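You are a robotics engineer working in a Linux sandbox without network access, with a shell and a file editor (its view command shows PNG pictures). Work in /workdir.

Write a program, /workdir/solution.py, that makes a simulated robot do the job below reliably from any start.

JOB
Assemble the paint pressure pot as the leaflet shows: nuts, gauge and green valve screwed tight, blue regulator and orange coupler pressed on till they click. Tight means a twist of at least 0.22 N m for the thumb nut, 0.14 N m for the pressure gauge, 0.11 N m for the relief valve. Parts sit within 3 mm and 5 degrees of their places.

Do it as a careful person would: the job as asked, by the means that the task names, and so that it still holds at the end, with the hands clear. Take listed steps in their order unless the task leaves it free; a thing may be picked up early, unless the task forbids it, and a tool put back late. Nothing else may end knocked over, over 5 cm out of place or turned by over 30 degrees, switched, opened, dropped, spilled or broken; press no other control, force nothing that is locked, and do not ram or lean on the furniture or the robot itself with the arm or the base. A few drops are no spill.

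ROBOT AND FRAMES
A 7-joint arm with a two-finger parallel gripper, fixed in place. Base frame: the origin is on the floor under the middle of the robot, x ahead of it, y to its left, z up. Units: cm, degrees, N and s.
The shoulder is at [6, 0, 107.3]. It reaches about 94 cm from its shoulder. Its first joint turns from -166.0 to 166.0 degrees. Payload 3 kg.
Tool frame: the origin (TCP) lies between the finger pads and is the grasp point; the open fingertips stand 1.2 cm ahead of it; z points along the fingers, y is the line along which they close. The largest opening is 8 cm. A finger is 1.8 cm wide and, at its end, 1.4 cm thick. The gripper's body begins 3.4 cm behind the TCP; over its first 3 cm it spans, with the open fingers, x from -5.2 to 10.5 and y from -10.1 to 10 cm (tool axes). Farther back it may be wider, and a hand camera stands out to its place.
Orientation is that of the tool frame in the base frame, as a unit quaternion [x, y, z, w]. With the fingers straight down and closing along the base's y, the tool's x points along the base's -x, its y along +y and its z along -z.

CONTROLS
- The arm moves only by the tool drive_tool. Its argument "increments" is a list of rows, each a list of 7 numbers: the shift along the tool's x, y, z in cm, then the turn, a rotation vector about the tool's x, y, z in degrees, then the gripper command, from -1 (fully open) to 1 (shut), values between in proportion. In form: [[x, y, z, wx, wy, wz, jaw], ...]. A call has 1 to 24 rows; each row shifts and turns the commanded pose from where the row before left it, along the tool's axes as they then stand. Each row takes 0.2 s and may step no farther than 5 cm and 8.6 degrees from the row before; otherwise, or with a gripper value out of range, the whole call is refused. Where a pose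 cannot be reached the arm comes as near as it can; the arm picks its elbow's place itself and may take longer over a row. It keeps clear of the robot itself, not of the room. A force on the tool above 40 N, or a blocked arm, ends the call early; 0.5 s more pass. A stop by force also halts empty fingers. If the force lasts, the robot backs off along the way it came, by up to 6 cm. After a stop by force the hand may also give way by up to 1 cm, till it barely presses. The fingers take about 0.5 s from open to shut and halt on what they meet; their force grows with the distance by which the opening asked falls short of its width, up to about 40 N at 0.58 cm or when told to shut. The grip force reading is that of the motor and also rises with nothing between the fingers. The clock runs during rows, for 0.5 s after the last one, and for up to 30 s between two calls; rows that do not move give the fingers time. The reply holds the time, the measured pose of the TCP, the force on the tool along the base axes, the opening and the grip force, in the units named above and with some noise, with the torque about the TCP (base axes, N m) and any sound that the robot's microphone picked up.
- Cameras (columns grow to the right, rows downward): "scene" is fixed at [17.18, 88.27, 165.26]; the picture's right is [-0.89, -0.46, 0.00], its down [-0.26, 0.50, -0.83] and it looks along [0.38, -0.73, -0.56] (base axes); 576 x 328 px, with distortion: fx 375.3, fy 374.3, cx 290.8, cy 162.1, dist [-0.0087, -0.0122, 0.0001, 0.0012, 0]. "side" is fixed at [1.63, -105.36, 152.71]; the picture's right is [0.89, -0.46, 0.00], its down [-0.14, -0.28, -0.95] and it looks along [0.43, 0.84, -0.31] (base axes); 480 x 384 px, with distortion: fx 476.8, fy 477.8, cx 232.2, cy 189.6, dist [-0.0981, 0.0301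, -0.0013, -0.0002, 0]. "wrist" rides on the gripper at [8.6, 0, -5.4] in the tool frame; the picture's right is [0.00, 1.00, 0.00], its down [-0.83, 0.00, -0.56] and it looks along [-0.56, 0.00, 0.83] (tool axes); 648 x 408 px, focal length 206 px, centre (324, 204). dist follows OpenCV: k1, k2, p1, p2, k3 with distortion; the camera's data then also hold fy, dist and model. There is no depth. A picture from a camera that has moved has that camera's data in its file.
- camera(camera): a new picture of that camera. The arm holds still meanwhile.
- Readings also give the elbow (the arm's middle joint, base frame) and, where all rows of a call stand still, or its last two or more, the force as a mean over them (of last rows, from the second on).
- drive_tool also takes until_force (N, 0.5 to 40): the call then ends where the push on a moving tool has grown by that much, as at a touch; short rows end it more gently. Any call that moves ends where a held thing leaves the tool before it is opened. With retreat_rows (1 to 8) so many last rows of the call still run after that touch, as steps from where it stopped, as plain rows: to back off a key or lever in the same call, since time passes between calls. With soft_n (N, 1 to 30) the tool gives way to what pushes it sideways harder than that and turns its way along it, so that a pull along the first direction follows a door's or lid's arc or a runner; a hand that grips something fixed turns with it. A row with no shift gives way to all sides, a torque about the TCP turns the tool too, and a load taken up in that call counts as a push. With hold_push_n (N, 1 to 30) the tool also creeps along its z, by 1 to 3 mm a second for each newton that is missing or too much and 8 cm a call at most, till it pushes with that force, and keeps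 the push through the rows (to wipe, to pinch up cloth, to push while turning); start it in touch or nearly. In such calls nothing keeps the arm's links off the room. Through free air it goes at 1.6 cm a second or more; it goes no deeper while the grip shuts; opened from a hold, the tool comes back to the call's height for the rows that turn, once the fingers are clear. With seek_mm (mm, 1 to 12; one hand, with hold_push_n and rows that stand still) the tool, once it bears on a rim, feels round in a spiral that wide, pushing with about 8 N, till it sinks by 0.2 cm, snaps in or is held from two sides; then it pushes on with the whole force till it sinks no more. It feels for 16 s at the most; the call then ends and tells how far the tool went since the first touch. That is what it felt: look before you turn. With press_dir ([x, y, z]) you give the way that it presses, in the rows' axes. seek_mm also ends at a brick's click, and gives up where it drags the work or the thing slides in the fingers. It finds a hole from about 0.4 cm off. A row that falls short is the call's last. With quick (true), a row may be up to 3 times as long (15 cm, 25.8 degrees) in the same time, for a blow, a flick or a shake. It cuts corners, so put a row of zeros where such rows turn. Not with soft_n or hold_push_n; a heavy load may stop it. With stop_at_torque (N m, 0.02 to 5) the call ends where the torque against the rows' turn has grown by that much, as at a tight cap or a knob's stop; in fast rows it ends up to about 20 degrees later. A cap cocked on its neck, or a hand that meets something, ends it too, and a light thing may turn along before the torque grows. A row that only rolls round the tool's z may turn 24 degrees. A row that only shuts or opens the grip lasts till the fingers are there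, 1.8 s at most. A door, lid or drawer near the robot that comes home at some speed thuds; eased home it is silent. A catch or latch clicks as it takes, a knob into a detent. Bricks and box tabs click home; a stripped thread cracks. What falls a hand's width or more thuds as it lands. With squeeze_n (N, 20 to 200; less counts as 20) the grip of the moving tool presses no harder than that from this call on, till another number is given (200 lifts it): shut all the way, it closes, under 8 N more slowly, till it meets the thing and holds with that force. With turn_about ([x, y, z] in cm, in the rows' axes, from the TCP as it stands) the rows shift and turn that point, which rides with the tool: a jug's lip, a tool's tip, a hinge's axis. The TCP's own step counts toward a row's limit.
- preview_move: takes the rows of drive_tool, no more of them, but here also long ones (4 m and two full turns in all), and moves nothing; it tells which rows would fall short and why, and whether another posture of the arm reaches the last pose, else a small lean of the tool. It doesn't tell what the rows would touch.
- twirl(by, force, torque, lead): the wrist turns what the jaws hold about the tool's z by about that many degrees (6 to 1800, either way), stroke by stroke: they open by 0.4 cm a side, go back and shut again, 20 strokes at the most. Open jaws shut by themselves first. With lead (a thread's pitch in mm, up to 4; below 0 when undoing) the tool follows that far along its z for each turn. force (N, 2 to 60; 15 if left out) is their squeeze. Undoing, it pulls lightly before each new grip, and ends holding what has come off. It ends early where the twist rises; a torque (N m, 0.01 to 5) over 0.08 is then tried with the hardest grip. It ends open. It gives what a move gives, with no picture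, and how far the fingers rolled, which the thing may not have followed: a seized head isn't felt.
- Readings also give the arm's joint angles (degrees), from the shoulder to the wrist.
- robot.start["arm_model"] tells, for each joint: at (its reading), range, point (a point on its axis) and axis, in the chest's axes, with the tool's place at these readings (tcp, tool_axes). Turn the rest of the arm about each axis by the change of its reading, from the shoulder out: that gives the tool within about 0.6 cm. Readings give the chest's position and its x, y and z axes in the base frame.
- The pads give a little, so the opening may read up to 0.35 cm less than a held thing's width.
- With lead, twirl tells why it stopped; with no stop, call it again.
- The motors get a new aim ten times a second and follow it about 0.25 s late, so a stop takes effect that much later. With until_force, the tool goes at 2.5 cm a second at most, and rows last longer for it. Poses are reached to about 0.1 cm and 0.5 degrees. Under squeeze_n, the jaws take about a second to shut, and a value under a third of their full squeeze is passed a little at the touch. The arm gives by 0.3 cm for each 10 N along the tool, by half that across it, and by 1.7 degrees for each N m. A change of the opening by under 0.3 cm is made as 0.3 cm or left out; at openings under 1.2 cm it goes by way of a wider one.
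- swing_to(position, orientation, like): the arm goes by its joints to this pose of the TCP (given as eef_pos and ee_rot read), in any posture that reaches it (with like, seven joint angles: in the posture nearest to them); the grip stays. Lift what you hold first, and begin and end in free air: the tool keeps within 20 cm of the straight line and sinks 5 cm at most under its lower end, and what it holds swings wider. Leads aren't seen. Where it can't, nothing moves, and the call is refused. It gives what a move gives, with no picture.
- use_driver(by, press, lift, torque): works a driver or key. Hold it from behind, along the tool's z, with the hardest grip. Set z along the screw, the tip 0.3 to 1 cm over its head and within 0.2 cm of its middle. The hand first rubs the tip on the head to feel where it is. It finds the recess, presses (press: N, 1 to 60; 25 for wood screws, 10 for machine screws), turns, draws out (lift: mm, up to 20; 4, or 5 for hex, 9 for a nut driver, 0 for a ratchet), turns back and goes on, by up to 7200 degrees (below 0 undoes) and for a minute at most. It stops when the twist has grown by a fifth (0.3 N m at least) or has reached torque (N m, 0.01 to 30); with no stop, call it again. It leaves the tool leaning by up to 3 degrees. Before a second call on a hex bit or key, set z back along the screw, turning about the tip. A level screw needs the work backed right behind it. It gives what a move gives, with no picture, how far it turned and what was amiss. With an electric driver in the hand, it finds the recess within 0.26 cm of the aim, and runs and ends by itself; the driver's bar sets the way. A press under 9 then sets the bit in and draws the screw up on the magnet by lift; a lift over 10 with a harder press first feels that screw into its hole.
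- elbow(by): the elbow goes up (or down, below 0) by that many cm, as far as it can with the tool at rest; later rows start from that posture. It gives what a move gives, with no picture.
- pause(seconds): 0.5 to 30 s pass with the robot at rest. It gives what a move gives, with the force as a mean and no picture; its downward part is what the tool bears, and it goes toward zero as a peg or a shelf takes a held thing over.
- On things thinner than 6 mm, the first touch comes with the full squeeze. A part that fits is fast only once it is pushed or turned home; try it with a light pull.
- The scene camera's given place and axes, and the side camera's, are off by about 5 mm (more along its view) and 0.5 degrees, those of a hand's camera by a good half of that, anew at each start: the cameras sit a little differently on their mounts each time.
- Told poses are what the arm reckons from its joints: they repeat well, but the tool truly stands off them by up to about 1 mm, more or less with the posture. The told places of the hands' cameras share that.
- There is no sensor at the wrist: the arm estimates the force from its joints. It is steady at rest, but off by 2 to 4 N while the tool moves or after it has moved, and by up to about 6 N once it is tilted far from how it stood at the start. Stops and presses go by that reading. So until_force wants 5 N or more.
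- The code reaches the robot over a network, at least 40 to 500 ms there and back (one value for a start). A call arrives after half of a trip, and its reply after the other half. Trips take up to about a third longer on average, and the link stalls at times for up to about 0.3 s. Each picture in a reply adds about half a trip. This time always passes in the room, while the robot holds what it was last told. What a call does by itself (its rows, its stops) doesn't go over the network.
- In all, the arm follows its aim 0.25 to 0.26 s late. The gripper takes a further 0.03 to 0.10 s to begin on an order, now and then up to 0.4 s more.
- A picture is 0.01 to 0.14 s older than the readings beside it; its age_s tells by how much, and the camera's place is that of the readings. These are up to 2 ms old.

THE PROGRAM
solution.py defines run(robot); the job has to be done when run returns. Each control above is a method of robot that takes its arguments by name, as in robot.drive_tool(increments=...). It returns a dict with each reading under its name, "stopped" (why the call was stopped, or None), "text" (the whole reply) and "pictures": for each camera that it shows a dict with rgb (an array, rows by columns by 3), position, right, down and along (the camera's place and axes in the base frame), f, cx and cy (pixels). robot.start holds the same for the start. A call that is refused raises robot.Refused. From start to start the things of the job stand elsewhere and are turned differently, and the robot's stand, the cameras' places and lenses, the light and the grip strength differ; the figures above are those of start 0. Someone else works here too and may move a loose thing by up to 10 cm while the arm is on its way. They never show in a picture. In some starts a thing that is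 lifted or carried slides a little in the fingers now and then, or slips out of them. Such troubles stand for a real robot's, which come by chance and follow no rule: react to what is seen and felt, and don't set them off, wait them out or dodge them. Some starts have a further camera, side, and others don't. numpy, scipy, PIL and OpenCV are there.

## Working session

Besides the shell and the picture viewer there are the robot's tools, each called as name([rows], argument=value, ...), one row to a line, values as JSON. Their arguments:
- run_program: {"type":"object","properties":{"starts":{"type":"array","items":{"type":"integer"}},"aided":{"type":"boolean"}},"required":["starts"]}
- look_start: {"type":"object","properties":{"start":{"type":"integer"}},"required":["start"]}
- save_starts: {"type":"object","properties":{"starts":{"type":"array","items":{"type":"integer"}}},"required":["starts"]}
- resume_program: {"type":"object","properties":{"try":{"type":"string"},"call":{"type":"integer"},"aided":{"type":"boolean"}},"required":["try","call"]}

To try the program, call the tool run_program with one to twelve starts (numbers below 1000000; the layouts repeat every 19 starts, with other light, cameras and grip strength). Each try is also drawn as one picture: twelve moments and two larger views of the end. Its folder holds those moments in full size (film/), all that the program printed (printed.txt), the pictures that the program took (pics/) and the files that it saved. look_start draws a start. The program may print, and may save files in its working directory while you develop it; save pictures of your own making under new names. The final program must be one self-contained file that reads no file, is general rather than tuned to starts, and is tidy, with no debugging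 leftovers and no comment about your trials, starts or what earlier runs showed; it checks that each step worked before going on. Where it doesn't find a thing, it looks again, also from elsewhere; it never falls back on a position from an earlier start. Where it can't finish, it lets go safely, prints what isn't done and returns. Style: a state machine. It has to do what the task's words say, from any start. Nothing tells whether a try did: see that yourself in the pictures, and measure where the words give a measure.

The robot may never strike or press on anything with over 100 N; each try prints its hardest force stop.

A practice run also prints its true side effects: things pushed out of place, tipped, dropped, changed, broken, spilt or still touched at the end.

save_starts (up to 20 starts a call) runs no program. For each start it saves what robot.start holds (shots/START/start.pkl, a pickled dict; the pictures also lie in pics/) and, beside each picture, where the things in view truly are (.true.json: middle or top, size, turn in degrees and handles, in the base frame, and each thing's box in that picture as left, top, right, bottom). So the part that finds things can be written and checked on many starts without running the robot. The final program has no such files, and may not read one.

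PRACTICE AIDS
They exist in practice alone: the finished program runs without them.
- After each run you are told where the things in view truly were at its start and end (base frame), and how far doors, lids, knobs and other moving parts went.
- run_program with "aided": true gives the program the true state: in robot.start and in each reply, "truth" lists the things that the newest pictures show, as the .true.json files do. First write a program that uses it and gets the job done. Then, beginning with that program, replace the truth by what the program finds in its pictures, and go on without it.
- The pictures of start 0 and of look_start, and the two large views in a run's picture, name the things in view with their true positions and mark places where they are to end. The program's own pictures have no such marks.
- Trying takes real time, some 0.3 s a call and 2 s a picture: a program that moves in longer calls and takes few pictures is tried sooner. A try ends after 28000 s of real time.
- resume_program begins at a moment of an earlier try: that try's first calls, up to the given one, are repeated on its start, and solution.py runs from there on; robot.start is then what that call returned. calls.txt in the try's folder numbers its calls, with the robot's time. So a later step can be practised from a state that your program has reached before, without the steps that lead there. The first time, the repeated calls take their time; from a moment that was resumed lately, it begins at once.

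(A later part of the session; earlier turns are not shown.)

```bash
cd /workdir; cat src/30_vision.py
```

```text
# ---------------------------------------------------------------- the hand's own shape

def lattice(xs, ys, zs):
    return [(x, y, z) for x in xs for y in ys for z in zs]


def finger_points(gap, side):
    """Points on one finger in the tool frame, from its tip to the gripper's body."""
    points = []
    for z, inner, outer, half in ((1.2, 0, 1.4, 0.9), (0.3, 0, 1.4, 0.9), (-0.7, 0, 1.5, 0.9),
                                  (-2.0, 0.4, 1.9, 1.1), (-3.4, 0.8, 2.3, 1.3)):
        points += lattice(np.linspace(-half, half, 4), side * (gap / 2 + np.linspace(inner, outer, 3)), [z])
    return np.array(points)


HAND_BODY = np.array(
    lattice((-2, 0, 2), np.linspace(-10.1, 10.1, 13), (-3.4, -6.5)) + lattice((-2, 2), (-10.1, 10.1), (-9,))
    + lattice((-5.2, -3.5), (-1.5, 0, 1.5), (-4.5, -8)) + lattice((4, 6), (-1.5, 1.5), (-7,))
    + lattice((7.5, 9.3, 11.1), (-1.8, 0, 1.8), (-4.4, -8))
    + [polar(5.5, angle, z) for angle in range(0, 360, 30) for z in (-11, -16, -22)])


# ---------------------------------------------------------------- pictures

def ramp(value, low, high):
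    return np.clip((value - low) / (high - low), 0, 1)


def likeness(rgb, colour):
    """How much each pixel looks like one of the named colours, from 0 to 1."""
    hue, sat, value = cv2.split(cv2.cvtColor(np.maximum(rgb, 1), cv2.COLOR_RGB2HSV))

    def near(centre, inner, outer):
        return ramp(np.abs(wrapped(hue - centre)), outer, inner)

    if colour == RED:
        return ramp(sat, 0.38, 0.52) * near(5, 9, 14)
    if colour == ORANGE:
        return ramp(sat, 0.45, 0.6) * near(23, 6, 10)
    if colour == BRASS:
        return ramp(sat + 0.02 * np.clip(hue - 32, 0, 18), 0.45, 0.62) * near(42, 14, 20)
    if colour == GREEN:
        return ramp(sat, 0.18, 0.35) * near(125, 30, 55)
    if colour == BLUE:
        return ramp(sat, 0.25, 0.42) * near(221, 15, 30)
    if colour == BLACK:
        return ramp(value, 95, 55) * ramp(sat * value, 28, 14)
    if colour == STEEL:
        return ramp(sat, 0.33, 0.15) * ramp(value, 55, 90)
    if colour == WHITE:
        return 0.5 * ramp(sat, 0.33, 0.15) * ramp(value, 40, 70) + 0.5 * ramp(rgb[..., 2], 90, 200)
    if colour == SHADE:
        return -1.6 * np.log(rgb[..., 2].clip(5) / 255)
    return np.zeros_like(value)


class Camera:
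    """What is learnt about the wrist camera: its seat on the hand and its colour cast."""

    def __init__(self):
        self.pairs = []                 # poses of tool and camera that were told together
        self.offset = np.zeros(3)       # by which the camera's told places differ from the arm's, in the base frame
        self.mount = np.eye(4)          # told pose in the tool frame
        self.correction = np.eye(4)     # true pose, from the told one
        self.gains = np.ones(3, np.float32)

    def learn(self, tool, told):
        self.pairs.append((tool, told))
        slopes = np.vstack([np.hstack([np.eye(3), tool[:3, :3]]) for tool, _ in self.pairs])
        gaps = np.concatenate([told[:3, 3] - tool[:3, 3] for tool, told in self.pairs])
        solution = np.linalg.solve(slopes.T @ slopes + np.diag([0.05, 0.05, 1, 0, 0, 0]), slopes.T @ gaps)
        turns = Rotation.from_matrix([tool[:3, :3].T @ told[:3, :3] for tool, told in self.pairs])
        self.offset, self.mount = solution[:3], pose(solution[3:], turns.mean().as_matrix())


Edges = namedtuple('Edges', 'points normals pixels weights solids')


class Sight:
    """One picture of the wrist camera."""

    def __init__(self, camera, picture, tool, gap):
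        axes = np.array([picture['right'], picture['down'], picture['along']], float).T
        self.told = pose(picture['position'], Rotation.from_matrix(axes).as_matrix())
        camera.learn(tool, self.told)
        self.camera, self.gap = camera, gap
        self.tool = shifted(self.told, -camera.offset) @ inverse(camera.mount)
        self.focal = picture['f']
        self.middle = np.array([picture['cx'], picture['cy']]) - 0.5
        self.rgb = cv2.GaussianBlur(np.asarray(picture['rgb'], np.float32) * camera.gains, (0, 0), 0.7)
        self.size = np.array(self.rgb.shape[1::-1])
        self.fingers = np.zeros(self.rgb.shape[:2], np.uint8)
        for side in (-1, 1):
            corners = self.project(carried(self.tool, finger_points(gap, side)))
            cv2.fillConvexPoly(self.fingers, cv2.convexHull(corners.round().astype(np.int32)), 1)
        self.fingers = cv2.dilate(self.fingers, np.ones((9, 9), np.uint8))
        self.last_row = self.project(carried(self.tool, [(2, 0, -3.4)]))[0, 1] - 12

    @property
    def frame(self):
        return shifted(self.told, -self.camera.offset) @ self.camera.correction

    @property
    def ahead(self):
        """The x and y of a place a little way in front of the camera."""
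        return (self.frame[:3, 3] + polar(8, bearing(self.frame[:3, 2])))[:2]

    def project(self, points):
        local = carried(inverse(self.frame), points)
        return local[..., :2] / np.maximum(local[..., 2:], 1e-3) * self.focal + self.middle

    def rays(self, pixels):
        local = np.column_stack([(pixels - self.middle) / self.focal, np.ones(len(pixels))])
        return local / np.linalg.norm(local, axis=1)[:, None] @ self.frame[:3, :3].T

    def sample(self, pixels):
        pixels = pixels.astype(np.float32)
        return cv2.remap(self.rgb, pixels[..., 0], pixels[..., 1], cv2.INTER_CUBIC, borderMode=cv2.BORDER_REPLICATE)

    def shows(self, points):
        """Which points are inside the picture and not behind the hand."""
        pixels = self.project(points)
        inside = ((pixels > 3) & (pixels < self.size - 4)).all(-1) & (pixels[..., 1] < self.last_row)
        index = np.clip(pixels, 0, self.size - 1).astype(int)
        local = carried(inverse(self.tool), points)
        in_front = (np.abs(local[..., 1]) < self.gap / 2 + 0.15) | (local[..., 0] > 1.4)
        return inside & (in_front | (self.fingers[index[..., 1], index[..., 0]] == 0))

    def sees(self, points, bodies):
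        """Which points are in plain view."""
        depth = self.scan(bodies, self.project(points))[0]
        return self.shows(points) & (depth > self.range(points) - 0.5)

    def range(self, points):
        return np.linalg.norm(points - self.frame[:3, 3], axis=-1)

    def plan(self, centre, half, step):
        """The picture laid on a level plane round a point: colours, what is seen, and the grid's points."""
        ticks = np.arange(-half, half + step / 2, step)
        grid = np.stack(np.broadcast_arrays(centre[0] + ticks[:, None], centre[1] + ticks, centre[2]), -1)
        return self.sample(self.project(grid)), self.shows(grid), grid

    def scan(self, bodies, pixels):
        """Depth and colour of the nearest of the modelled bodies at each pixel."""
        eye, rays = self.frame[:3, 3], self.rays(pixels)
        depth, colour = np.full(len(rays), np.inf), np.full(len(rays), UNKNOWN)
        for shape, frame in bodies:
            offset = carried(frame, shape.middle) - eye
            near = np.flatnonzero(offset @ offset - (rays @ offset) ** 2 < shape.size ** 2)
            if len(near):
                far, index = shape.cast(carried(inverse(frame), eye), rays[near] @ frame[:3, :3])
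                colour[near] = np.where(far < depth[near], shape.colour[index], colour[near])
                depth[near] = np.minimum(far, depth[near])
        return depth, colour

    def outline(self, shape, frame, others):
        """Where the shape should show a change of colour: points, image normals and the colours on both sides."""
        eye = self.frame[:3, 3]
        local, tangents, solids = shape.contour(carried(inverse(frame), eye), 3 * self.range(frame[:3, 3]) / self.focal)
        keep = self.shows(carried(frame, local))
        local, tangents, solids = local[keep], tangents[keep], solids[keep]
        points, own = carried(frame, local), shape.colour[solids]
        pixels = self.project(points)
        normals = (self.project(carried(frame, local + 0.01 * tangents)) - pixels) @ [[0, -1], [1, 0]]
        normals /= np.linalg.norm(normals, axis=1)[:, None] + 1e-12
        bodies = [(shape, frame), *others]
        (depth_a, side_a), (depth_b, side_b) = (self.scan(bodies, pixels + way * 0.4 * normals) for way in (-1, 1))
        lead = self.range(points)
        own_depth = np.where(side_a == own, depth_a, depth_b)
        keep = (((side_a == own) != (side_b == own)) & (np.minimum(depth_a, depth_b) > lead - 0.7)
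                & (own_depth < lead + 0.7))
        normals[side_b == own] *= -1
        return points[keep], normals[keep], own[keep], np.where(side_a == own, side_b, side_a)[keep], solids[keep]

    def edges(self, shape, frame, others, span):
        """Search up to span pixels to both sides of the outline for the change of colour it calls for."""
        points, normals, own, other, solids = self.outline(shape, frame, others)
        pixels, weights = self.project(points), np.zeros(len(points))
        offsets = np.arange(-span - 2, span + 2.1, 0.5)
        for inner, outer in set(zip(own, other)):
            rows = np.flatnonzero((own == inner) & (other == outer))
            profile = self.sample(pixels[rows, None] + offsets[:, None] * normals[rows, None])
            match = -likeness(profile, SHADE) if outer == SHADE else likeness(profile, inner)
            slope = np.linalg.norm(profile[:, 4:-2] - profile[:, 2:-4], axis=2)
            step = np.clip(match[:, :-6] - match[:, 6:], 0, 1) if inner != MIRROR else 0.25 + 0 * slope
            merit = step * slope * (1 - 0.5 * (offsets[3:-3] / (span + 1)) ** 2)
            line, peak = np.arange(len(rows)), merit[:, 1:-1].argmax(1) + 1
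            before, top, after = (slope[line, peak + k] for k in (-1, 0, 1))
            nudge = np.clip(0.25 * (after - before) / np.maximum(2 * top - before - after, 1e-3), -0.5, 0.5)
            pixels[rows] += (offsets[peak + 3] + nudge)[:, None] * normals[rows]
            weights[rows] = ramp(step[line, peak], 0.12, 0.4) * (top > 3)
        return Edges(points, normals, pixels, weights, solids)


Fit = namedtuple('Fit', 'frame support count')


def fit(sights, shape, frame, leeway, others=(), spans=(8, 4, 2), about=None, camera_leeway=(0,) * 6):
    """Move a shape till its outline lies on the edges in the sights.

    leeway tells how far it may be off: along and round the axes of the pose `about`. The support
    is the share of the visible outline that has an edge on it, count the length of that outline.
    """
    about = pose(carried(frame, shape.middle)) if about is None else about
    camera, leeway = sights[0].camera, np.array([*leeway, *camera_leeway], float)
    start, start_correction, change = frame, camera.correction, np.zeros(12)
    support = count = 0
    for span in spans:
        found = [(sight, sight.edges(shape, frame, others, span)) for sight in sights]
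        found = [(sight, edges, carried(inverse(frame), edges.points)) for sight, edges in found]
        weights = np.concatenate([edges.weights for _, edges, _ in found])
        telling = np.concatenate([shape.colour[edges.solids] != MIRROR for _, edges, _ in found])
        count = int(telling.sum())
        if weights[telling].sum() < 5:
            return Fit(frame, 0.0, count)
        for _ in range(4):
            errors, slopes = (np.concatenate(part) for part in zip(*(
                edge_errors(sight, edges, carried(frame, local), about) for sight, edges, local in found)))
            trust = weights / (1 + (errors / (0.3 * span)) ** 2) ** 2 * min(1, 25 * len(sights) / count) / 0.3 ** 2
            slopes = slopes * leeway
            change -= np.linalg.solve(slopes.T @ (trust[:, None] * slopes) + np.eye(12), slopes.T @ (trust * errors) + change)
            moves = change * leeway
            frame = about @ pose(moves[:3], rotation(moves[3:6])) @ inverse(about) @ start
            camera.correction = start_correction @ pose(moves[6:9], rotation(moves[9:]))
        slack = max(1.3, 0.1 * sights[0].focal / sights[0].range(carried(frame, shape.middle)))
        support = float(np.mean(((weights > 0.2) & (np.abs(errors) < slack))[telling]))
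    return Fit(frame, support, count)


def edge_errors(sight, edges, points, about):
    """Distances in pixels from the outline to its edges, and how moves of body and camera change them."""
    eye = sight.frame
    local = carried(inverse(eye), points)
    errors = ((sight.project(points) - edges.pixels) * edges.normals).sum(1)
    pull = np.column_stack([edges.normals, -(edges.normals * local[:, :2]).sum(1) / local[:, 2]])
    pull *= sight.focal / local[:, 2:]
    along = pull @ eye[:3, :3].T @ about[:3, :3]
    lever = carried(inverse(about), points)
    return errors, np.hstack([along, np.radians(np.cross(lever, along)), -pull, -np.radians(np.cross(local, pull))])


def best_of(fits):
    return max(fits, key=lambda found: found.support, default=Fit(None, 0.0, 0))


def peaks(score, grid, least, spacing, count):
    places = []
    while len(places) < count and score.max() > least:
        places.append(grid[np.unravel_index(score.argmax(), score.shape)])
        score[np.linalg.norm(grid - places[-1], axis=2) < spacing] = 0
    return places


def spots(sight, centre, half, colour, radii, count):
    """The places on a level plane round the centre where a ring of this colour stands out most."""
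    inner, outer = radii
    step = max(outer / 9, 0.2)
    colours, seen, grid = sight.plan(centre, half, step)
    seen = seen.astype(np.float32)
    match = likeness(colours, colour).astype(np.float32) * seen
    reach = int(1.5 * outer / step)
    radius = np.hypot(*np.mgrid[-reach:reach + 1, -reach:reach + 1]) * step

    def mean(low, high):
        kernel = ((radius >= low) & (radius <= high)).astype(np.float32)
        total, share = (cv2.filter2D(image, -1, kernel / kernel.sum(), borderType=cv2.BORDER_CONSTANT)
                        for image in (match, seen))
        return total / np.maximum(share, 0.6)

    score = mean(inner, outer) - mean(1.12 * outer, 1.5 * outer) - (0.5 * mean(0, 0.8 * inner) if inner else 0)
    return peaks(score, grid, 0.2, 1.5 * outer, count)


def towards_red(sights, centre):
    """The pose at the centre whose x axis points away from the red mark on the circle of studs."""
    angles = np.arange(0, 360, 2)
    points = centre + [[polar(STUD_CIRCLE + shift, angle) for angle in angles] for shift in (-0.3, 0, 0.3, 0.6)]
    redness = sum((likeness(sight.sample(sight.project(points)), RED) * sight.shows(points)).sum(0) for sight in sights)
    redness = sum(np.roll(redness, shift) * (4 - abs(shift)) for shift in range(-3, 4))
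    return pose(centre, spin(angles[redness.argmax()] - PIN))


def rings(sight, centre, half, radii, count):
    """The places on a level plane round the centre where circular edges of these radii stand out most."""
    step = 0.35
    colours, seen, grid = sight.plan(centre, half, step)
    across, down = (cv2.Sobel(cv2.GaussianBlur(colours, (0, 0), 1.0), -1, *order) / 8 for order in ((1, 0), (0, 1)))
    grain = ((across + 1j * down) ** 2).sum(2)      # the edge's direction, doubled so that its sign drops out
    grain *= seen / (np.abs(grain) + 12)
    reach = int(max(radii) / step) + 3
    rows, columns = np.mgrid[-reach:reach + 1, -reach:reach + 1] * step
    band = sum(np.abs(np.hypot(rows, columns) - radius) < 0.5 for radius in radii)
    kernel = band * np.exp(2j * np.arctan2(rows, columns)) / band.sum()
    score = sum(cv2.filter2D(part(grain).astype(np.float32), -1, part(kernel), borderType=cv2.BORDER_CONSTANT)
                for part in (np.real, np.imag))
    return peaks(score, grid, 0.12, 4.0, count)


def coverage(sights, shape, points):
    """For each row of points, the share that looks like any of the shape's colours."""
    colours = {STEEL if colour == MIRROR else colour for colour in shape.colour} - {SHADE}
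    hits = shown = 0
    for sight in sights:
        rgb, seen = sight.sample(sight.project(points)), sight.shows(points)
        hits = hits + (np.max([likeness(rgb, colour) for colour in colours], 0) * seen).sum(1)
        shown = shown + seen.sum(1)
    return hits / np.maximum(shown, points.shape[1])


def attitudes(sights, kind, level, mark, eye, place):
    """The poses worth trying for a part that has fallen on a level, its mark in line with the eye and the place."""
    skin, core = kind.shape.skin() - mark, kind.shape.core()

    def resting(axes):
        height = level - (skin @ axes[2]).min()
        return pose(eye + (place - eye) * (height - eye[2]) / (place[2] - eye[2]), axes) @ pose(-mark)

    def lying(heading):
        return resting(spin(bearing(heading)) @ rotation((0, kind.lying, 0)) @ spin(kind.period / 2))

    def covered(frames):
        return coverage(sights, kind.shape, np.array([carried(frame, core) for frame in frames]))

    headings = np.array([polar(1, heading) for heading in range(0, 360, 2)])
    score = covered(map(lying, headings))
    frames = [lying(heading) for heading in peaks(score[None], headings[None], 0.8 * score.max(), 0.45, 12)]
    frames += kind.turnings(resting(np.eye(3))) + kind.turnings(resting(DOWN))
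    return [frame for frame, share in zip(frames, covered(frames)) if share > 0.5]


def search_pot(sight, shape, heights, others=()):
    """The best fit of the open or closed pot's top, at any of the heights."""
    fits, centre = [], sight.frame[:3, 3] + polar(15, bearing(sight.frame[:3, 2]))
    radii = [radius for radius in (shape.radius[0], shape.bore[0]) if radius]
    for height in heights:
        for place in rings(sight, (*centre[:2], height), 45, radii, 3):
            found = fit([sight], shape, pose(place), (2, 2, 2, 0, 0, 0), others, spans=(10, 5))
            if found.support > 0.3:
                frame = shifted(towards_red([sight], found.frame[:3, 3] + 0.8 * UP), -0.8 * UP)
                fits.append(fit([sight], shape, frame, (1, 1, 1, 0, 0, 8), others, spans=(6, 3, 2)))
    return best_of(found for found in fits if found.count > 50)
```

```bash
cd /workdir; cat src/40_world.py src/50_arm.py
```

```text
# ---------------------------------------------------------------- what is where

LEAST_SUPPORT = 0.55    # share of an outline that has to be found in a picture


@dataclass(eq=False)
class Part:
    """A part that lies about."""
    kind: Kind
    frame: np.ndarray
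    sure: bool = True       # nothing has happened that could have toppled it
    refusals: int = 0       # times that no grip on it was found

    @property
    def middle(self):
        return carried(self.frame, self.kind.shape.middle)

    @property
    def toppled(self):
        return tilt(self.frame) > 20

    @property
    def way(self):
        """The direction from which the hand comes to it."""
        return unit(UP + 0.9 * self.frame[:3, 2]) if self.toppled else UP


class World:
    """The pot, the parts on it and the loose ones, as last seen."""

    def __init__(self, pot):
        self.pot = pot
        self.board = shifted(pot, -POT_HEIGHT * UP)
        self.furniture = [(box, self.board @ frame) for box, frame in FURNITURE]
        self.done, self.loose = [], []
        self.block = None       # where the tube stood

    @property
    def floor(self):
        return self.board[2, 3]

    def seat(self, step):
        return self.pot @ pose(step.place)

    def landmark(self):
        """The shape by which the pot is followed, and its place on the pot."""
        return (CLOSED_LID, pose(LID_SEAT * UP)) if any(step.kind.keyed for step in self.done) else (POT, pose())

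    def assembly(self):
        return [(POT, self.pot)] + [(step.kind.shape, self.seat(step)) for step in self.done]

    def bodies(self, without=None):
        return self.assembly() + [(part.kind.shape, part.frame) for part in self.loose if part is not without]

    def clearance(self, points, bodies):
        """How far each point is from the furniture and the bodies, counted up to 5 cm."""
        room = np.full(len(points), 5.0)
        for box, frame in self.furniture:
            room = np.minimum(room, box.distance(carried(inverse(frame), points)))
        for shape, frame in bodies:
            local = carried(inverse(frame), points)
            near = np.flatnonzero(np.linalg.norm(local - shape.middle, axis=1) < shape.size + room)
            if len(near):
                room[near] = np.minimum(room[near], shape.distance(local[near]))
        return room

    def on_board(self, point, margin=0.0):
        local = carried(inverse(self.board), point)[:2]
        return bool((local > np.add(BOARD_AREA[0], margin)).all() and (local < np.subtract(BOARD_AREA[1], margin)).all())

    def note_stands(self):
        """Parts that have not been touched yet tell where their stands are."""
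        for part in self.loose:
            if abs(part.frame[2, 3] - self.floor - part.kind.stand.height) < 0.3:
                self.furniture += [(box, pose(part.frame[:3, 3], self.board[:3, :3])) for box in part.kind.stand.boxes]
                if part.kind.stand is BLOCK:
                    self.block = part.frame[:3, 3]

    def follow_pot(self, sight, held=()):
        """Refit the pot, if enough of it is in view. False if it is no longer there."""
        shape, place = self.landmark()
        others = [body for body in self.bodies() if body[0] not in (POT, LID) or apart(body[1], self.pot) > 1]
        found = fit([sight], shape, self.pot @ place, (0.5, 0.5, 0.03, 0, 0, 1.5), others + list(held), spans=(10, 5, 3, 2))
        if found.count < 60:
            return True
        if found.support >= LEAST_SUPPORT:
            self.pot = found.frame @ inverse(place)
        return found.support >= LEAST_SUPPORT

    def in_view(self, sight, kind, frame, others):
        """Whether a part at this pose would show well enough to be fitted."""
        rim = carried(frame, [polar(kind.shape.radius[0], angle, kind.shape.high[0]) for angle in range(0, 360, 20)])
        distance = sight.range(rim.mean(0))
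        return (distance < min(48, 34 * kind.shape.radius[0]) and sight.frame[2, 3] - rim[0, 2] > 0.4 * distance
                and sight.sees(rim, others).mean() > 0.55)

    def measure(self, sight, kind, frame, others):
        """Fit a part that is at about this pose. Only a close view tells its stand from the bare board."""
        shape, distance = kind.shape, sight.range(frame[:3, 3])
        span = int(np.clip(0.9 * sight.focal / distance, 4, 12))
        lean, turn = 2 * kind.large, min(kind.period / 6, 12)
        standing = tilt(frame) < 10 and -0.6 < frame[2, 3] - self.floor < kind.stand.height + 0.6
        leeway = (1, 1, 0.6 * (standing or kind.large), lean, lean, turn if standing else 6)
        found = best_of(fit([sight], shape, start, leeway, others, (span, span // 2, 2))
                        for start in (kind.turnings(frame) if tilt(frame) < 10 else [frame]))
        if found.support < 0.3 or not standing:
            return found
        believed = (found.frame if distance < 15 * shape.radius[0] else frame)[2, 3] - self.floor
        level = min((0.0, kind.stand.height), key=lambda height: abs(believed - height))
        top = shape.high[0] * UP
        ray = carried(found.frame, top) - sight.frame[:3, 3]
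        foot = sight.frame[:3, 3] + ray * (self.floor + level + top[2] - sight.frame[2, 3]) / ray[2] - top
        resting = pose(foot, levelled(found.frame)[:3, :3])
        resting = fit([sight], shape, resting, (0.5, 0.5, 0, 0, 0, turn), others, (3, 2))
        if found.support > resting.support + 0.15 and self.rests(kind, found.frame, others):
            return found
        return resting

    def update(self, sight, chosen=None):
        """Follow the loose parts that are in view, and look nearby for those that are gone.

        A part that is neither confirmed nor found elsewhere is kept as an obstacle, unless it is the chosen one.
        """
        for part in list(self.loose):
            others = self.bodies(part)
            if self.in_view(sight, part.kind, part.frame, others):
                found = self.measure(sight, part.kind, part.frame, others)
                if found.support >= LEAST_SUPPORT:
                    part.frame = found.frame
                    continue
                self.loose.remove(part)
                if not self.search(sight, part.kind, self.floor) and part is not chosen:
                    self.loose.append(part)

    def search(self, sight, kind, level):
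        """Add the parts of this kind that stand upright at this height, and return them."""
        shape, known = kind.shape, len(self.loose)
        radii = (shape.bore[0] if shape is GASKET else 0, shape.radius[0])
        for place in spots(sight, (*sight.ahead, level + shape.high[0]), 30, shape.colour[0], radii, 8):
            frame = towards_red([sight], place) if kind.keyed else pose(place, self.board[:3, :3])
            frame, others = shifted(frame, -shape.high[0] * UP), self.bodies()
            if (self.on_board(place) == (level >= self.floor) and self.in_view(sight, kind, frame, others)
                    and self.has_room(kind, frame, -1.0)):
                frame, support, _ = self.measure(sight, kind, frame, others)
                if support >= LEAST_SUPPORT + 0.1 and self.has_room(kind, frame) and self.rests(kind, frame, others):
                    self.loose.append(Part(kind, frame))
        return self.loose[known:]

    def search_lost(self, sight, kind, level):
        """Add, as doubtful parts, all that may be one of this kind and rests any way up at this height."""
        for part in self.search(sight, kind, level):
            part.sure = False
        for found in sorted(self.fallen([sight], kind, (*sight.ahead, level), 30), key=lambda found: -found.support):
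            if found.support >= LEAST_SUPPORT and self.has_room(kind, found.frame):
                self.loose.append(Part(kind, found.frame, sure=False))

    def confirm(self, sights, part):
        """Settle from several close views how a doubtful part lies, or drop it."""
        kind, middle = part.kind, part.middle
        self.loose.remove(part)
        sights = [sight for sight in sights if sight.sees(middle[None], self.bodies())[0]] or sights
        lowest = carried(part.frame, kind.shape.skin())[:, 2].min()
        level = self.floor if abs(lowest - self.floor) < 1.5 else lowest
        frame, support, _ = best_of([self.settle(sights, kind, part.frame),
                                     *self.fallen(sights, kind, (*middle[:2], level), kind.shape.size + 3)])
        if support >= LEAST_SUPPORT:
            if tilt(frame) < 10 and not kind.large:
                top = pose(kind.shape.high[0] * UP)
                frame = levelled(frame @ top) @ inverse(top)
            self.loose.append(Part(kind, frame, refusals=part.refusals))

    def fallen(self, sights, kind, centre, half):
        """Fits of a part that rests any way up on the level round the centre."""
        fits, bodies, level = [], self.bodies(), centre[2]
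        for sight, (colour, radius, mark) in itertools.product(sights, kind.shape.marks() if kind.topples else ()):
            for place in spots(sight, (*centre[:2], level + radius), half, colour, (0, radius), 8):
                if sight.sees(place[None], bodies)[0] and sight.range(place) < 30 + 3 * radius:
                    fits += [self.settle(sights, kind, frame)
                             for frame in attitudes(sights, kind, level, mark, sight.frame[:3, 3], place)
                             if self.rests(kind, frame, bodies) and self.has_room(kind, frame, -1.0)]
        return fits

    def settle(self, sights, kind, frame):
        """Fit a part in several sights. It has no support where it would float or sink into something."""
        shape, bodies = kind.shape, self.bodies()
        frame = fit(sights, shape, frame, (0.5, 0.5, 0.5, 0, 0, 12), bodies, (7, 4)).frame
        over = carried(frame, shape.skin())[:, 2].min() - self.floor
        if abs(over) < 0.6 and not kind.large:
            found = fit(sights, shape, shifted(frame, -over * UP), (0.3, 0.3, 0.03, 0, 0, 6), bodies, (3, 2))
        else:
            found = fit(sights, shape, frame, (0.3, 0.3, 0.3, 5, 5, 6), bodies, (4, 2))
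        covered = coverage(sights, shape, carried(found.frame, shape.core())[None])[0] if tilt(found.frame) > 20 else 1
        possible = self.has_room(kind, found.frame) and self.rests(kind, found.frame, bodies)
        return found._replace(support=found.support * min(1, covered + 0.3) * possible)

    def missing(self):
        """The kinds of which fewer parts are known than are still needed."""
        return Counter(step.kind for step in STEPS[len(self.done):]) - Counter(part.kind for part in self.loose)

    def has_room(self, kind, frame, least=-0.45):
        """Whether a part at this pose would be neither inside something nor a known part over again."""
        shape, bodies = kind.shape, self.bodies()
        taken = any(np.linalg.norm(carried(place, other.middle) - carried(frame, shape.middle))
                    < 1.2 * min(shape.radius[0], other.radius[0])
                    for other, place in bodies if other is shape or not (other.large or shape.large))
        points = carried(frame, np.vstack([shape.skin(), [shape.high[0] * UP]]))
        return not taken and np.percentile(self.clearance(points, bodies), 20) > least

    def rests(self, kind, frame, others):
        """Whether there is something under the part to bear it."""
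        return -1.2 < self.clearance(carried(frame, kind.shape.skin()), others).min() < kind.stand.height + 0.6


# ---------------------------------------------------------------- the arm

class Trouble(Exception):
    """A step did not go as it should."""


class Arm:
    """Turns poses into rows for the robot, and keeps its latest readings."""

    STEP, TURN, ROLL = 4.0, 8.2, 24.0       # the most in one row: shift, turn, and a roll alone
    TOUCH, LIGHT_TOUCH, SNAG = 7, 5, 13     # forces that stop a move; the last allows for a part's weight
    MOST_SLANT = 56                         # of the tool against the vertical

    def __init__(self, robot):
        self.robot, self.jaw, self.sounds = robot, -1.0, []
        self.read(robot.start)
        model = robot.start['arm_model']
        shoulder, elbow, wrist = (np.array(model['point'][index]) for index in (1, 3, 5))
        along = np.array(model['tool_axes'][2])
        self.shoulder = shoulder + robot.start['chest position']
        self.wrist_back = (model['tcp'] - wrist) @ along
        self.wrist_aside = np.linalg.norm(np.cross(model['tcp'] - wrist, along))
        self.upper_arm, self.forearm = np.linalg.norm(elbow - shoulder), np.linalg.norm(wrist - elbow)
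        self.roll_range = model['range'][6]

    def read(self, reply):
        self.tool = pose(reply['eef_pos'], Rotation.from_quat(reply['ee_rot']).as_matrix())
        self.gap, self.force = reply['finger_gap'], np.array(reply['contact_force'])
        self.roll, self.stopped = reply['joint angles'][6], reply['stopped']
        self.sounds += [line for line in reply['text'].splitlines() if line.startswith('heard')]

    @property
    def empty(self):
        """Whether the jaws have closed on nothing."""
        return self.gap < 0.15

    def azimuth(self, point):
        return bearing(point - self.shoulder)

    def heading(self, tool):
        """The tool's lean as a rotation vector, and its yaw, which does not jump within the wrist's range."""
        axis = np.cross(-UP, tool[:3, 2])
        lean = unit(axis) * math.degrees(math.atan2(np.linalg.norm(axis), -tool[2, 2]))
        middle = self.azimuth(tool[:3, 3]) - np.mean(self.roll_range)
        return lean, middle + wrapped(bearing(rotation(-lean) @ -tool[:3, 0]) - middle)

    def roll_at(self, tool):
        """About where the last joint stands at this pose."""
        return self.azimuth(tool[:3, 3]) - self.heading(tool)[1]

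    def slant(self, tool):
        return 180 - tilt(tool)

    def wrist(self, tool):
        """From the shoulder to the middle of the wrist, at this pose."""
        along = tool[:3, 2]
        back = tool[:3, 3] - self.wrist_back * along - self.shoulder
        return back - self.wrist_aside * unit(back - (back @ along) * along)

    def overreach(self, tool):
        """By how much the pose lies beyond the arm's reach."""
        return np.linalg.norm(self.wrist(tool)) - (self.upper_arm + self.forearm - 1.3)

    def bend(self, tool):
        """About how far the tool is bent against the line from the elbow to the wrist."""
        wrist = self.wrist(tool)
        length = np.linalg.norm(wrist)
        cosine = (self.forearm ** 2 + length ** 2 - self.upper_arm ** 2) / (2 * self.forearm * length)
        return math.degrees(math.acos(unit(wrist) @ tool[:3, 2]) - math.acos(min(cosine, 1)))

    def reaches(self, tool):
        return (self.slant(tool) <= self.MOST_SLANT + 0.5 and -44 <= self.overreach(tool) <= 0
                and -8 <= self.bend(tool) <= 150
                and self.roll_range[0] + 24 <= self.roll_at(tool) <= self.roll_range[1] - 24)

    def drawn_in(self, tool):
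        """The pose, brought toward the shoulder at the same height till it is within reach."""
        inward = polar(-0.5, self.azimuth(tool[:3, 3]))
        for _ in range(80):
            if self.overreach(tool) > 0:
                tool = shifted(tool, inward)
        return tool

    def between(self, start, goal, step):
        """Poses from the start to the goal, one for each row."""
        (lean, yaw), (goal_lean, goal_yaw) = self.heading(start), self.heading(goal)
        shift = goal[:3, 3] - start[:3, 3]
        count = max(1, math.ceil(np.linalg.norm(shift) / step),
                    math.ceil((np.linalg.norm(goal_lean - lean) + abs(goal_yaw - yaw)) / self.TURN))
        return [pose(start[:3, 3] + share * shift,
                     rotation(lean + share * (goal_lean - lean)) @ spin(yaw + share * (goal_yaw - yaw)) @ DOWN)
                for share in np.arange(1, count + 1) / count]

    def drive(self, rows, **options):
        for first in range(0, len(rows), 24):
            chunk = [[*map(float, row), self.jaw] for row in rows[first:first + 24]]
            self.read(self.robot.drive_tool(increments=chunk, **options))
            if self.stopped:
                break

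    def follow(self, poses, step=STEP, **options):
        """Go through the poses, starting from the measured one."""
        path = [self.tool]
        for goal in poses:
            path += self.between(path[-1], goal, step)
        moves = [inverse(before) @ after for before, after in zip(path, path[1:])]
        self.drive([(*move[:3, 3], *rotation_vector(move[:3, :3])) for move in moves], **options)

    def move(self, *poses, step=STEP, **options):
        """Go through free air; anything that stops the tool is trouble."""
        self.follow(poses, step, **options)
        if self.stopped or np.linalg.norm(self.tool[:3, 3] - poses[-1][:3, 3]) > 1.5:
            raise Trouble(self.stopped or 'the arm fell short')

    def feel(self, *poses, step=0.5, force=TOUCH):
        """Go slowly; True if something was touched on the way."""
        self.follow(poses, step, until_force=force)
        return bool(self.stopped)

    def rise(self, height):
        if self.feel(self.drawn_in(shifted(self.tool, height * UP)), force=self.SNAG):
            raise Trouble(self.stopped)

    def turn(self, angle, **options):
        """Roll round the tool's own axis; above zero it turns a screw in."""
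        count = max(1, math.ceil(abs(angle) / self.ROLL))
        self.drive([(0, 0, 0, 0, 0, angle / count)] * count, **options)

    def open(self, gap):
        self.jaw = float(1 - gap / 4)
        self.drive([(0,) * 6], squeeze_n=200)

    def shut(self, squeeze):
        self.jaw = 1.0
        self.drive([(0,) * 6], squeeze_n=squeeze)

    def seek(self):
        """Feel round for the hole under what is held."""
        self.drive([(0,) * 6] * 4, hold_push_n=4, seek_mm=3, press_dir=[float(part) for part in -self.tool[2, :3]])

    def twirl(self, angle, thread):
        self.read(self.robot.twirl(by=angle, force=15, torque=thread.torque, lead=10 * thread.pitch))
        self.jaw = float(1 - self.gap / 4)
```

```bash
cd /workdir; cat src/60_plan.py; cat dev/trace.py; cat dev/topple.py; cat dev/lg.sh; cat dev/mockall.sh
```

```text
# ---------------------------------------------------------------- planning

HOVER = 1.5         # height over the first touch at which a part waits for a last look
STAND_OFF = 4.0     # height over its grip from which a part is approached


def cheapest(option):
    return option[0]


class Planner:
    """Chooses grips, ways and viewpoints that the arm reaches and that keep clear of everything known."""

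    def __init__(self, arm, world):
        self.arm, self.world = arm, world

    def crowding(self, tool, gap, bodies):
        """How near the hand comes to things; infinite if it touches them."""
        fingers = np.vstack([finger_points(gap, side) for side in (-1, 1)])
        room = self.world.clearance(carried(tool, np.vstack([fingers, HAND_BODY])), bodies)
        at_fingers, at_body = room[:len(fingers)], room[len(fingers):].min()
        if at_fingers.min() < 0.07 or at_body < 0.8:
            return np.inf
        return np.exp(-at_fingers / 0.6).sum() / 6 + 10 * math.exp(-at_body / 1.2)

    def grips(self, part):
        """Costs and tool poses of the possible grips on a part, each along its axis as nearly as can be."""
        kind, frame, bodies, options = part.kind, part.frame, self.world.bodies(), []
        if abs(frame[2, 2]) < 0.95:
            turns = bearing(frame[2]) + np.array([0, 180])      # the jaws close on the level
        else:
            turns = np.arange(kind.period / 4, 360, kind.period / 2) if kind.period == 72 else np.arange(0, 360, 15)
        most = 44 + 4 * round(tilt(frame) / 4)
        for turn, side in itertools.product(turns, (-1, 1) if kind.wall else (0,)):
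            for lean in sorted(range(-most, most + 1, 4), key=abs):
                tool = frame @ downward(spin(turn) @ (0, side * kind.wall, kind.grip), turn, lean)
                if self.arm.reaches(tool) and self.arm.reaches(shifted(tool, lift_of(kind) * UP)):
                    cost, tool = self.reach_in(part, tool, bodies)
                    if cost < np.inf:
                        options.append((cost + 0.25 * abs(lean) + 0.15 * max(lean, 0), tool))
                        break
        return options

    def reach_in(self, part, tool, bodies):
        """Cost of bringing the open hand to a grip, and that grip, raised if the fingertips need it."""
        kind = part.kind
        cost = max(self.crowding(shifted(tool, back * part.way), kind.opening, bodies) for back in (3, 6))
        if cost == np.inf:
            return cost, tool
        foot = min(carried(part.frame, kind.shape.skin())[:, 2].min(), part.frame[2, 3])
        needed = foot + 0.12 - carried(tool, finger_points(0, 1))[:, 2].min()
        return min(((cost + self.crowding(shifted(tool, rise * UP), kind.opening, bodies) + 20 * min(rise, 0.5),
                     shifted(tool, rise * UP)) for rise in {0, 0.2, 0.42, max(needed, 0)}), key=cheapest)

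    def placing(self, step, held, avoid=()):
        """Cost of the best way to seat what is held, and the part's pose there."""
        kind, seat, bodies = step.kind, self.world.seat(step), self.world.assembly()
        best = np.inf, None
        for turn in (0,) if kind.keyed else range(-180, 180, 15):
            goal = seat @ pose(axes=spin(turn))
            tool = goal @ inverse(held)
            if not self.arm.reaches(shifted(tool, (kind.entry + HOVER + 0.5) * UP)):
                continue
            cost = min(self.crowding(shifted(tool, rise * UP), kind.opening, bodies) + 12 * rise for rise in (0, 0.45, 0.7))
            if kind.thread:
                cost += np.inf if self.arm.slant(tool) > 10 else 0.05 * abs(self.arm.roll_at(tool) + 120)
            else:
                cost += 0.02 * abs(turn)
            best = min(best, (cost + self.shunning(tool, avoid), goal), key=cheapest)
        return best

    def shunning(self, tool, avoid):
        """A cost for holding the hand the way that has failed before."""
        return 6 * sum(np.linalg.norm(rotation_vector(other[:3, :3].T @ tool[:3, :3])) < 25 for other in avoid)

    def grasp(self, part, step, avoid):
        """The best grip with which the part can be seated, or else one to move it by; None if there is none."""
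        now = self.arm.heading(self.arm.tool)[1]
        options = sorted(((cost + 0.015 * abs(self.arm.heading(tool)[1] - now) + self.shunning(tool, avoid), tool)
                          for cost, tool in self.grips(part)), key=cheapest)
        rated = []
        for cost, tool in options:
            cost += self.placing(step, inverse(tool) @ part.frame)[0]
            rated.append((cost, tool))
            if sum(cost < np.inf for cost, _ in rated) == 6:
                break
        return min(rated, key=cheapest, default=(np.inf, None))[1]

    def lowest(self, step, tool):
        """The least height over the seat at which the fingers are still clear."""
        heights = step.kind.rest + np.arange(0, 1.01, 0.05)
        return next((height for height in heights
                     if self.crowding(shifted(tool, (height - 0.03) * UP), step.kind.opening, self.world.assembly()) < np.inf),
                    heights[-1])

    def route(self, goal, load):
        """Poses that lead up, across and down to the goal. load holds points of what is carried, in the tool frame."""
        arm, world, start = self.arm, self.world, self.arm.tool
        fingers = [finger_points(arm.gap, side)[::3] for side in (-1, 1)]
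        points, bodies = np.vstack([*fingers, HAND_BODY, load]), world.bodies()

        def room(tool):
            return world.clearance(carried(tool, points), bodies).min()

        def clear(poses, margin):
            return all(room(tool) >= margin for tool in poses)

        direct = arm.between(start, goal, 2.0)
        margins = [min(room(tool) - 0.25, 0.6) for tool in (start, goal)]
        if apart(start, goal) < 4 and clear(direct, min(margins)) and all(map(arm.reaches, direct[:-1])):
            return [goal]
        hang = max(tool[2, 3] - carried(tool, points)[:, 2].min() for tool in (start, goal))
        heights = max(start[2, 3], goal[2, 3], world.floor + hang + 6.5) + np.arange(0, 24, 1.5)
        for aside, height in itertools.product((0, 4, 8), heights):     # aside: out from under the pot's flange
            out = shifted(start, polar(aside, bearing(start[:3, 3] - world.pot[:3, 3])))
            corners = [arm.drawn_in(shifted(tool, (height - tool[2, 3]) * UP)) for tool in (out, goal)]
            across = [arm.drawn_in(tool) for tool in [corners[0], *arm.between(*corners, 0.9 * arm.STEP)]]
            if (clear(arm.between(start, out, 2.0) + arm.between(out, corners[0], 2.0), margins[0])
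                    and clear(arm.between(corners[1], goal, 2.0), margins[1]) and clear(across, 1.5)):
                return [out] * bool(aside) + [corners[0], *across, corners[1], goal]
        raise Trouble('no clear way')

    def viewpoint(self, target, turn=0, load=()):
        """A tool pose from which the camera has a good view of the target."""
        yaw, bodies = self.arm.azimuth(target) + turn, self.world.bodies()
        points = np.vstack([HAND_BODY, finger_points(0, 1), np.reshape(load, (-1, 3))])
        for distance in (24, 28, 33):
            for lean in (-12, 0, 12, 24, 36):
                tool = downward((0, 0, 0), yaw, lean)
                tool[:3, 3] = target - carried(tool, (8.6 - 0.42 * distance, 0, 0.9 * distance - 5.4))
                if self.arm.reaches(tool) and self.world.clearance(carried(tool, points), bodies).min() > 2.5:
                    return tool
        return None

    def righted(self, kind, held):
        """The tool pose that puts what is held on a level floor at the origin, as upright as the hand allows."""
        points, options = np.vstack([carried(held, kind.shape.skin()), finger_points(0, 1)]), []
        for lean in range(-Arm.MOST_SLANT, Arm.MOST_SLANT + 1, 2):
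            tool = downward((0, 0, 0), 0, lean)
            tool[:3, 3] = -np.array([*carried(tool @ held, kind.shape.middle)[:2], carried(tool, points)[:, 2].min()])
            if carried(tool, HAND_BODY)[:, 2].min() > 1.0:
                options.append((tilt(tool @ held), tool))
        return min(options, key=cheapest)[1]

    def free_places(self, kind):
        """Places on the board that have room for a part and lie well within reach, the nearest first."""
        arm, world, bodies = self.arm, self.world, self.world.bodies()
        if kind.stand is BLOCK and world.block is not None:
            yield world.block
            return

        def cost(place):
            upright = downward(place + (kind.grip + lift_of(kind)) * UP, arm.azimuth(place))
            return apart(pose(place), arm.tool) + 5 * max(arm.overreach(upright) + 2, 0)

        column = [polar(radius, angle, height) for radius in np.linspace(0, kind.shape.extent, 4)
                  for angle in range(0, 360, 30) for height in (2.6, 9)]
        places = carried(world.board, lattice(*(np.arange(low, high, 2) for low, high in zip(*BOARD_AREA)), [0]))
        for place in sorted((place for place in places if world.on_board(place, kind.shape.extent + 3)), key=cost):
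            if world.clearance(place + column, bodies).min() > 2.5:
                yield place

    def free_spot(self, kind, held):
        """A tool pose at which what is held can be put down; None if there is none."""
        arm, bodies, righted = self.arm, self.world.bodies(), self.righted(kind, held)
        for place in self.free_places(kind):
            options = []
            for turn in range(-180, 180, 15):
                tool = pose(place, spin(arm.heading(arm.tool)[1] + turn)) @ righted
                if arm.reaches(tool) and arm.reaches(shifted(tool, lift_of(kind) * UP)):
                    cost = max(self.crowding(shifted(tool, over * UP), kind.opening, bodies) for over in (0.15, 4, 8))
                    options.append((cost + 0.02 * abs(turn), tool))
            cost, tool = min(options, key=cheapest, default=(np.inf, None))
            if cost < np.inf:
                return tool
        return None


def lift_of(kind):
    """How far a part has to go straight up to be free of its stand."""
    return max([STAND_OFF] + [box.middle[2] + box.half[2] + 1.2 for box in kind.stand.boxes])




# ---------------------------------------------------------------- development tracing (not part of the final program)
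import base64, copy, pickle, time, traceback
RESUME = None
_log = open('log.txt', 'w', buffering=1)
np.set_printoptions(precision=2, suppress=True, linewidth=200)
_print = print
def print(*a):
    _print(*a, file=_log)
    if not str(a[0]).startswith('Done'): _print(_spy.n, ' '.join(map(str, a))[:(70 if 'Traceback' not in str(a) and 'File' not in str(a) else 900)])
def note(*a): _print('      ', *a, file=_log)
def brief(frame): return f'{frame[:3, 3]} yaw {bearing(frame[:3, 0]):.1f} tilt {tilt(frame):.1f}'

class Spy:
    def __init__(s, robot):
        s.r, s.Refused, s.start, s.n, s.t, s.shots, s.truth = robot, robot.Refused, robot.start, 0, 0, [], robot.start.get('truth', [])
    def __getattr__(s, name):
        def call(**kw):
            rep = getattr(s.r, name)(**kw); s.n += 1; s.t = rep.get('t', s.t)
            rows = np.array(kw.pop('increments', [[0] * 7]))
            if name == 'camera':
                s.truth = rep.get('truth', []); note(f'#{s.n} picture')
            else:
                note(f'#{s.n} t{s.t:.0f} {name[:5]} n{len(rows)} d{rows[:, :3].sum(0)} r{rows[:, 3:6].sum(0).round()} j{rows[-1, 6]:.2f}', *[f'{k}={v}' for k, v in kw.items() if k != 'press_dir'],
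                     '->', rep['eef_pos'], 'F', rep['contact_force'], 'M', rep['moment'], 'gap', rep['finger_gap'], 'J7', rep['joint angles'][6], rep['stopped'] or '', *[l for l in rep['text'].splitlines() if l.startswith('heard')])
            return rep
        return call

NAMES = dict(lid='pot lid', gasket='lid gasket', liner='pot liner', regulator='air regulator', gauge='pressure gauge', valve='relief valve', coupler='hose coupler', tube='pickup tube', nut='thumb nut', washer='brass washer')
def against(kind, frame):
    c = carried(frame, kind.shape.middle)
    T = [t for t in _spy.truth if NAMES[kind.name] in t['name']]
    if not T: return ''
    t = min(T, key=lambda t: np.linalg.norm(c - t['centre']))
    return f"| minus true {c - t['centre']} yaw {wrapped(bearing(frame[:3, 0]) - 90 - t['yaw'], kind.period or 360) if kind.period else 0:.1f} true tilt {t['tilt']}"

class Traced(Assembly):
    def look(s):
        sight = super().look()
        sight.number = _spy.n
        _spy.shots.append(dict(n=_spy.n, state=s.at, truth=_spy.truth, gap=s.arm.gap, snap=s.snapshot()))
        return sight
    def snapshot(s, pairs=False):
        w = s.world
        return dict(offset=s.camera.offset, pairs=s.camera.pairs[:40] if pairs else None, mount=s.camera.mount, correction=s.camera.correction, gains=s.camera.gains, home=s.home, jaw=s.arm.jaw, n=_spy.n,
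                    start={k: _spy.start[k] for k in ('arm_model', 'chest position')},
                    pot=w and w.pot, board=w and w.board, done=w and len(w.done), held=s.now.held, goal=s.now.goal,
                    furniture=w and [(b.middle - b.half, b.middle + b.half, f) for b, f in w.furniture], loose=w and [(p.kind.name, p.frame, 1) for p in w.loose])
    def measure_held(s, sight):
        before = s.now.held; ok = super().measure_held(sight)
        note('held', ok, 'change', (sight.tool @ s.now.held)[:3, 3] - (sight.tool @ before)[:3, 3], rotation_vector(before[:3, :3].T @ s.now.held[:3, :3]), brief(sight.tool @ s.now.held), against(s.kind, sight.tool @ s.now.held))
        return ok
    def keeps_still(s, limit):
        ok = super().keeps_still(limit)
        note('part', ok, brief(s.now.part.frame), against(s.kind, s.now.part.frame))
        return ok
    def seated(s, sight, *a):
        f = super().seated(sight, *a)
        note('seated', f, 'seat', against(s.kind, s.world.seat(s.step)))
        return f

def _traced(name):
    def state(s):
        s.at = name
        if name == 'choose' and not s.now.tries:
            _points[_spy.n] = s.snapshot(True); pickle.dump(_points, open('points.pkl', 'wb')); pickle.dump(_spy.shots, open('shots.pkl', 'wb'))
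        _print(f'== {name} {s.left[0].title if s.left else ""} (after #{_spy.n}, t {_spy.t:.0f}, cpu {time.process_time():.0f})', file=_log)
        return getattr(Assembly, name)(s)
    return state
for _state in State: setattr(Traced, _state.name.lower(), _traced(_state.name.lower()))
_fit = fit
def fit(sights, shape, frame, *a, **kw):
    found = _fit(sights, shape, frame, *a, **kw)
    caller = traceback.extract_stack(limit=4)
    if {f.name for f in caller} & {'follow_pot', 'seated', 'calibrate'}:
        note('fit', [k for k, v in globals().items() if v is shape][0], brief(found.frame), 'moved', found.frame[:3, 3] - frame[:3, 3], f'support {found.support:.2f} count {found.count}')
    return found
_points = {}

def run(robot):
    global _spy
    _spy = Spy(robot)
    if RESUME:
        d = pickle.loads(base64.b64decode(RESUME)); _spy.n = d['n']
        _spy.start = dict(_spy.drive_tool(increments=[[0] * 6 + [d['jaw']]]), **d['start'])
    job = Traced(_spy)
    if RESUME:
        job.camera.mount, job.camera.correction, job.camera.gains, job.home, job.arm.jaw = d['mount'], d['correction'], d['gains'], d['home'], d['jaw']
        job.camera.pairs, job.camera.offset = d['pairs'], d['offset']
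        w = job.world = World(d['pot']); job.plan = Planner(job.arm, w); w.board = d['board']; w.done = STEPS[:d['done']]
        w.furniture = [(Box(a, b), f) for a, b, f in d['furniture']]; w.loose = [Part(KINDS[n], f) for n, f, su in d['loose']]
        job.find_pot = lambda: State.CHOOSE
    try:
        job.run()
    except Exception:
        print(traceback.format_exc()[-900:])
    pickle.dump(_spy.shots, open('shots.pkl', 'wb'))
    _print('calls', _spy.n, 't', round(_spy.t), 'cpu', round(time.process_time()))

# practice only: drop parts and photograph them
def _choose(s):
    arm, world = s.arm, s.world
    mode = int(round(s.home[1, 3] * 100)) % 2
    jobs = [('nut', (-9, 15), 60), ('nut', (5, 15), 0), ('valve', (-9, -13), 45), ('gauge', (-2, 16), 45), ('coupler', (-8, -20), 60), ('regulator', (-8, -28), 50), ('nut', (-3, 27), 0), ('liner', (0, -22), 62), ('tube', (-6, -36), 0)]
    for name, at, lean in jobs:
        kind = KINDS[name]
        s.now = Progress(); done = world.done
        step = next(st for st in STEPS if st.kind is kind)
        Traced.step = property(lambda s, step=step: step)
        try:
            for _ in range(3):
                parts = [p for p in world.loose if p.kind is kind]
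                if not parts: break
                s.now.part = min(parts, key=lambda part: apart(part.frame, world.pot))
                if s.approach() is State.GRASP and s.grasp() is State.CARRY: break
            if s.now.held is None: print('no', name); continue
            spot = carried(world.board, (*at, 0))
            if lean:
                s.travel(arm.drawn_in(downward(spot + (kind.grip * 0.6 + 6.5 + 4 * kind.large) * UP, arm.azimuth(spot) + 170 * 0, -lean)))
                arm.open(8)
            else:
                goal = pose(spot + (15 + kind.grip) * UP, arm.tool[:3, :3]); way = world.board[:3, 1] * np.sign(at[1])
                s.travel(arm.drawn_in(shifted(goal, 10 * way)))
                local = -way @ arm.tool[:3, :3] * 3.6
                arm.jaw = -1.0
                arm.read(s.robot.drive_tool(increments=[[*map(float, local), 0, 0, 0, j] for j in (1, 1, -1, -1)]))
            s.now.held = None
            arm.move(arm.drawn_in(shifted(arm.tool, 5 * UP)))
            note('DROPPED', name, lean)
            s.at = 'fallen ' + name
            s.look_at(spot + 3 * UP, 0)
            T = [t for t in _spy.truth if NAMES[name] in t['name']]
            if T:
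                t = min(T, key=lambda t: np.linalg.norm(np.subtract(t['centre'], spot))); spot = np.array(t['centre'])
                print(name, lean, carried(inverse(world.board), spot).round(1), t['tilt'])
            for turn in (0, 70, -70): s.look_at(spot, turn)
        except (Trouble, s.robot.Refused) as trouble:
            print(name, trouble); s.now.held = None; arm.open(8); arm.move(arm.drawn_in(shifted(arm.tool, 6 * UP)))
    return None
Traced.choose = _choose
# lg.sh RUN from to : compact log between two call numbers
python3 - "$@" <<'P'
import sys,re,glob
f=glob.glob(f'/workdir/runs/{sys.argv[1]}/log.txt')[0]; a,b=int(sys.argv[2]),int(sys.argv[3]); n=0
for l in open(f):
    l=l.strip(); m=re.match(r'#(\d+)',l)
    if m: n=int(m.group(1))
    if not a<=n<=b or l.endswith('picture'): continue
    l=re.sub(r'stopped in row (\d+): the force on the tool changed.*?tool got',r'TOUCH\1',l); l=re.sub(r' \(after.*','',l)
    l=l.replace('until_force','uf').replace('drive ','').replace('minus true','-T').replace('support','s').replace('squeeze_n','sq').replace(', ',' ')
    l=re.sub(r' r\[[-0. ]*\]','',l); l=re.sub(r' d\[[-0. ]*\]','',l); l=re.sub(r'\s+',' ',l).replace('[ ','[').replace(' ]',']')
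    if len(sys.argv)<5: l=re.sub(r' M \[.*?\]','',l)
    l=re.sub(r' t\d+ ',' ',l); l=re.sub(r' j-?\d\.\d\d','',l); l=re.sub(r'(?<![\d])0\.(\d)',r'.\1',l)
    if l.startswith('fit'): l=re.sub(r'\[.*?\] yaw','yaw',l,count=1)
    print(l[:230])
P
cd /workdir; export OMP_NUM_THREADS=1 OPENBLAS_NUM_THREADS=1
timeout 570 python3 -u dev/mock.py ${2:-0,1,2,3,4,5,6,7,8} $1 > /tmp/m1.txt 2>&1 &
timeout 570 python3 -u dev/mock.py ${3:-9,10,11,12,13,14,15,16,17,18} $1 > /tmp/m2.txt 2>&1; wait
cat /tmp/m1.txt /tmp/m2.txt | awk '{k=$1 $2; if($1=="[NEAR]"){k=$1}; if(k!=p||$1=="=="){print}; p=k}' | cut -c1-150 | tr '\n' '|' | sed 's/|== /\n/g; s/The pot is assembled./OK/g'
```

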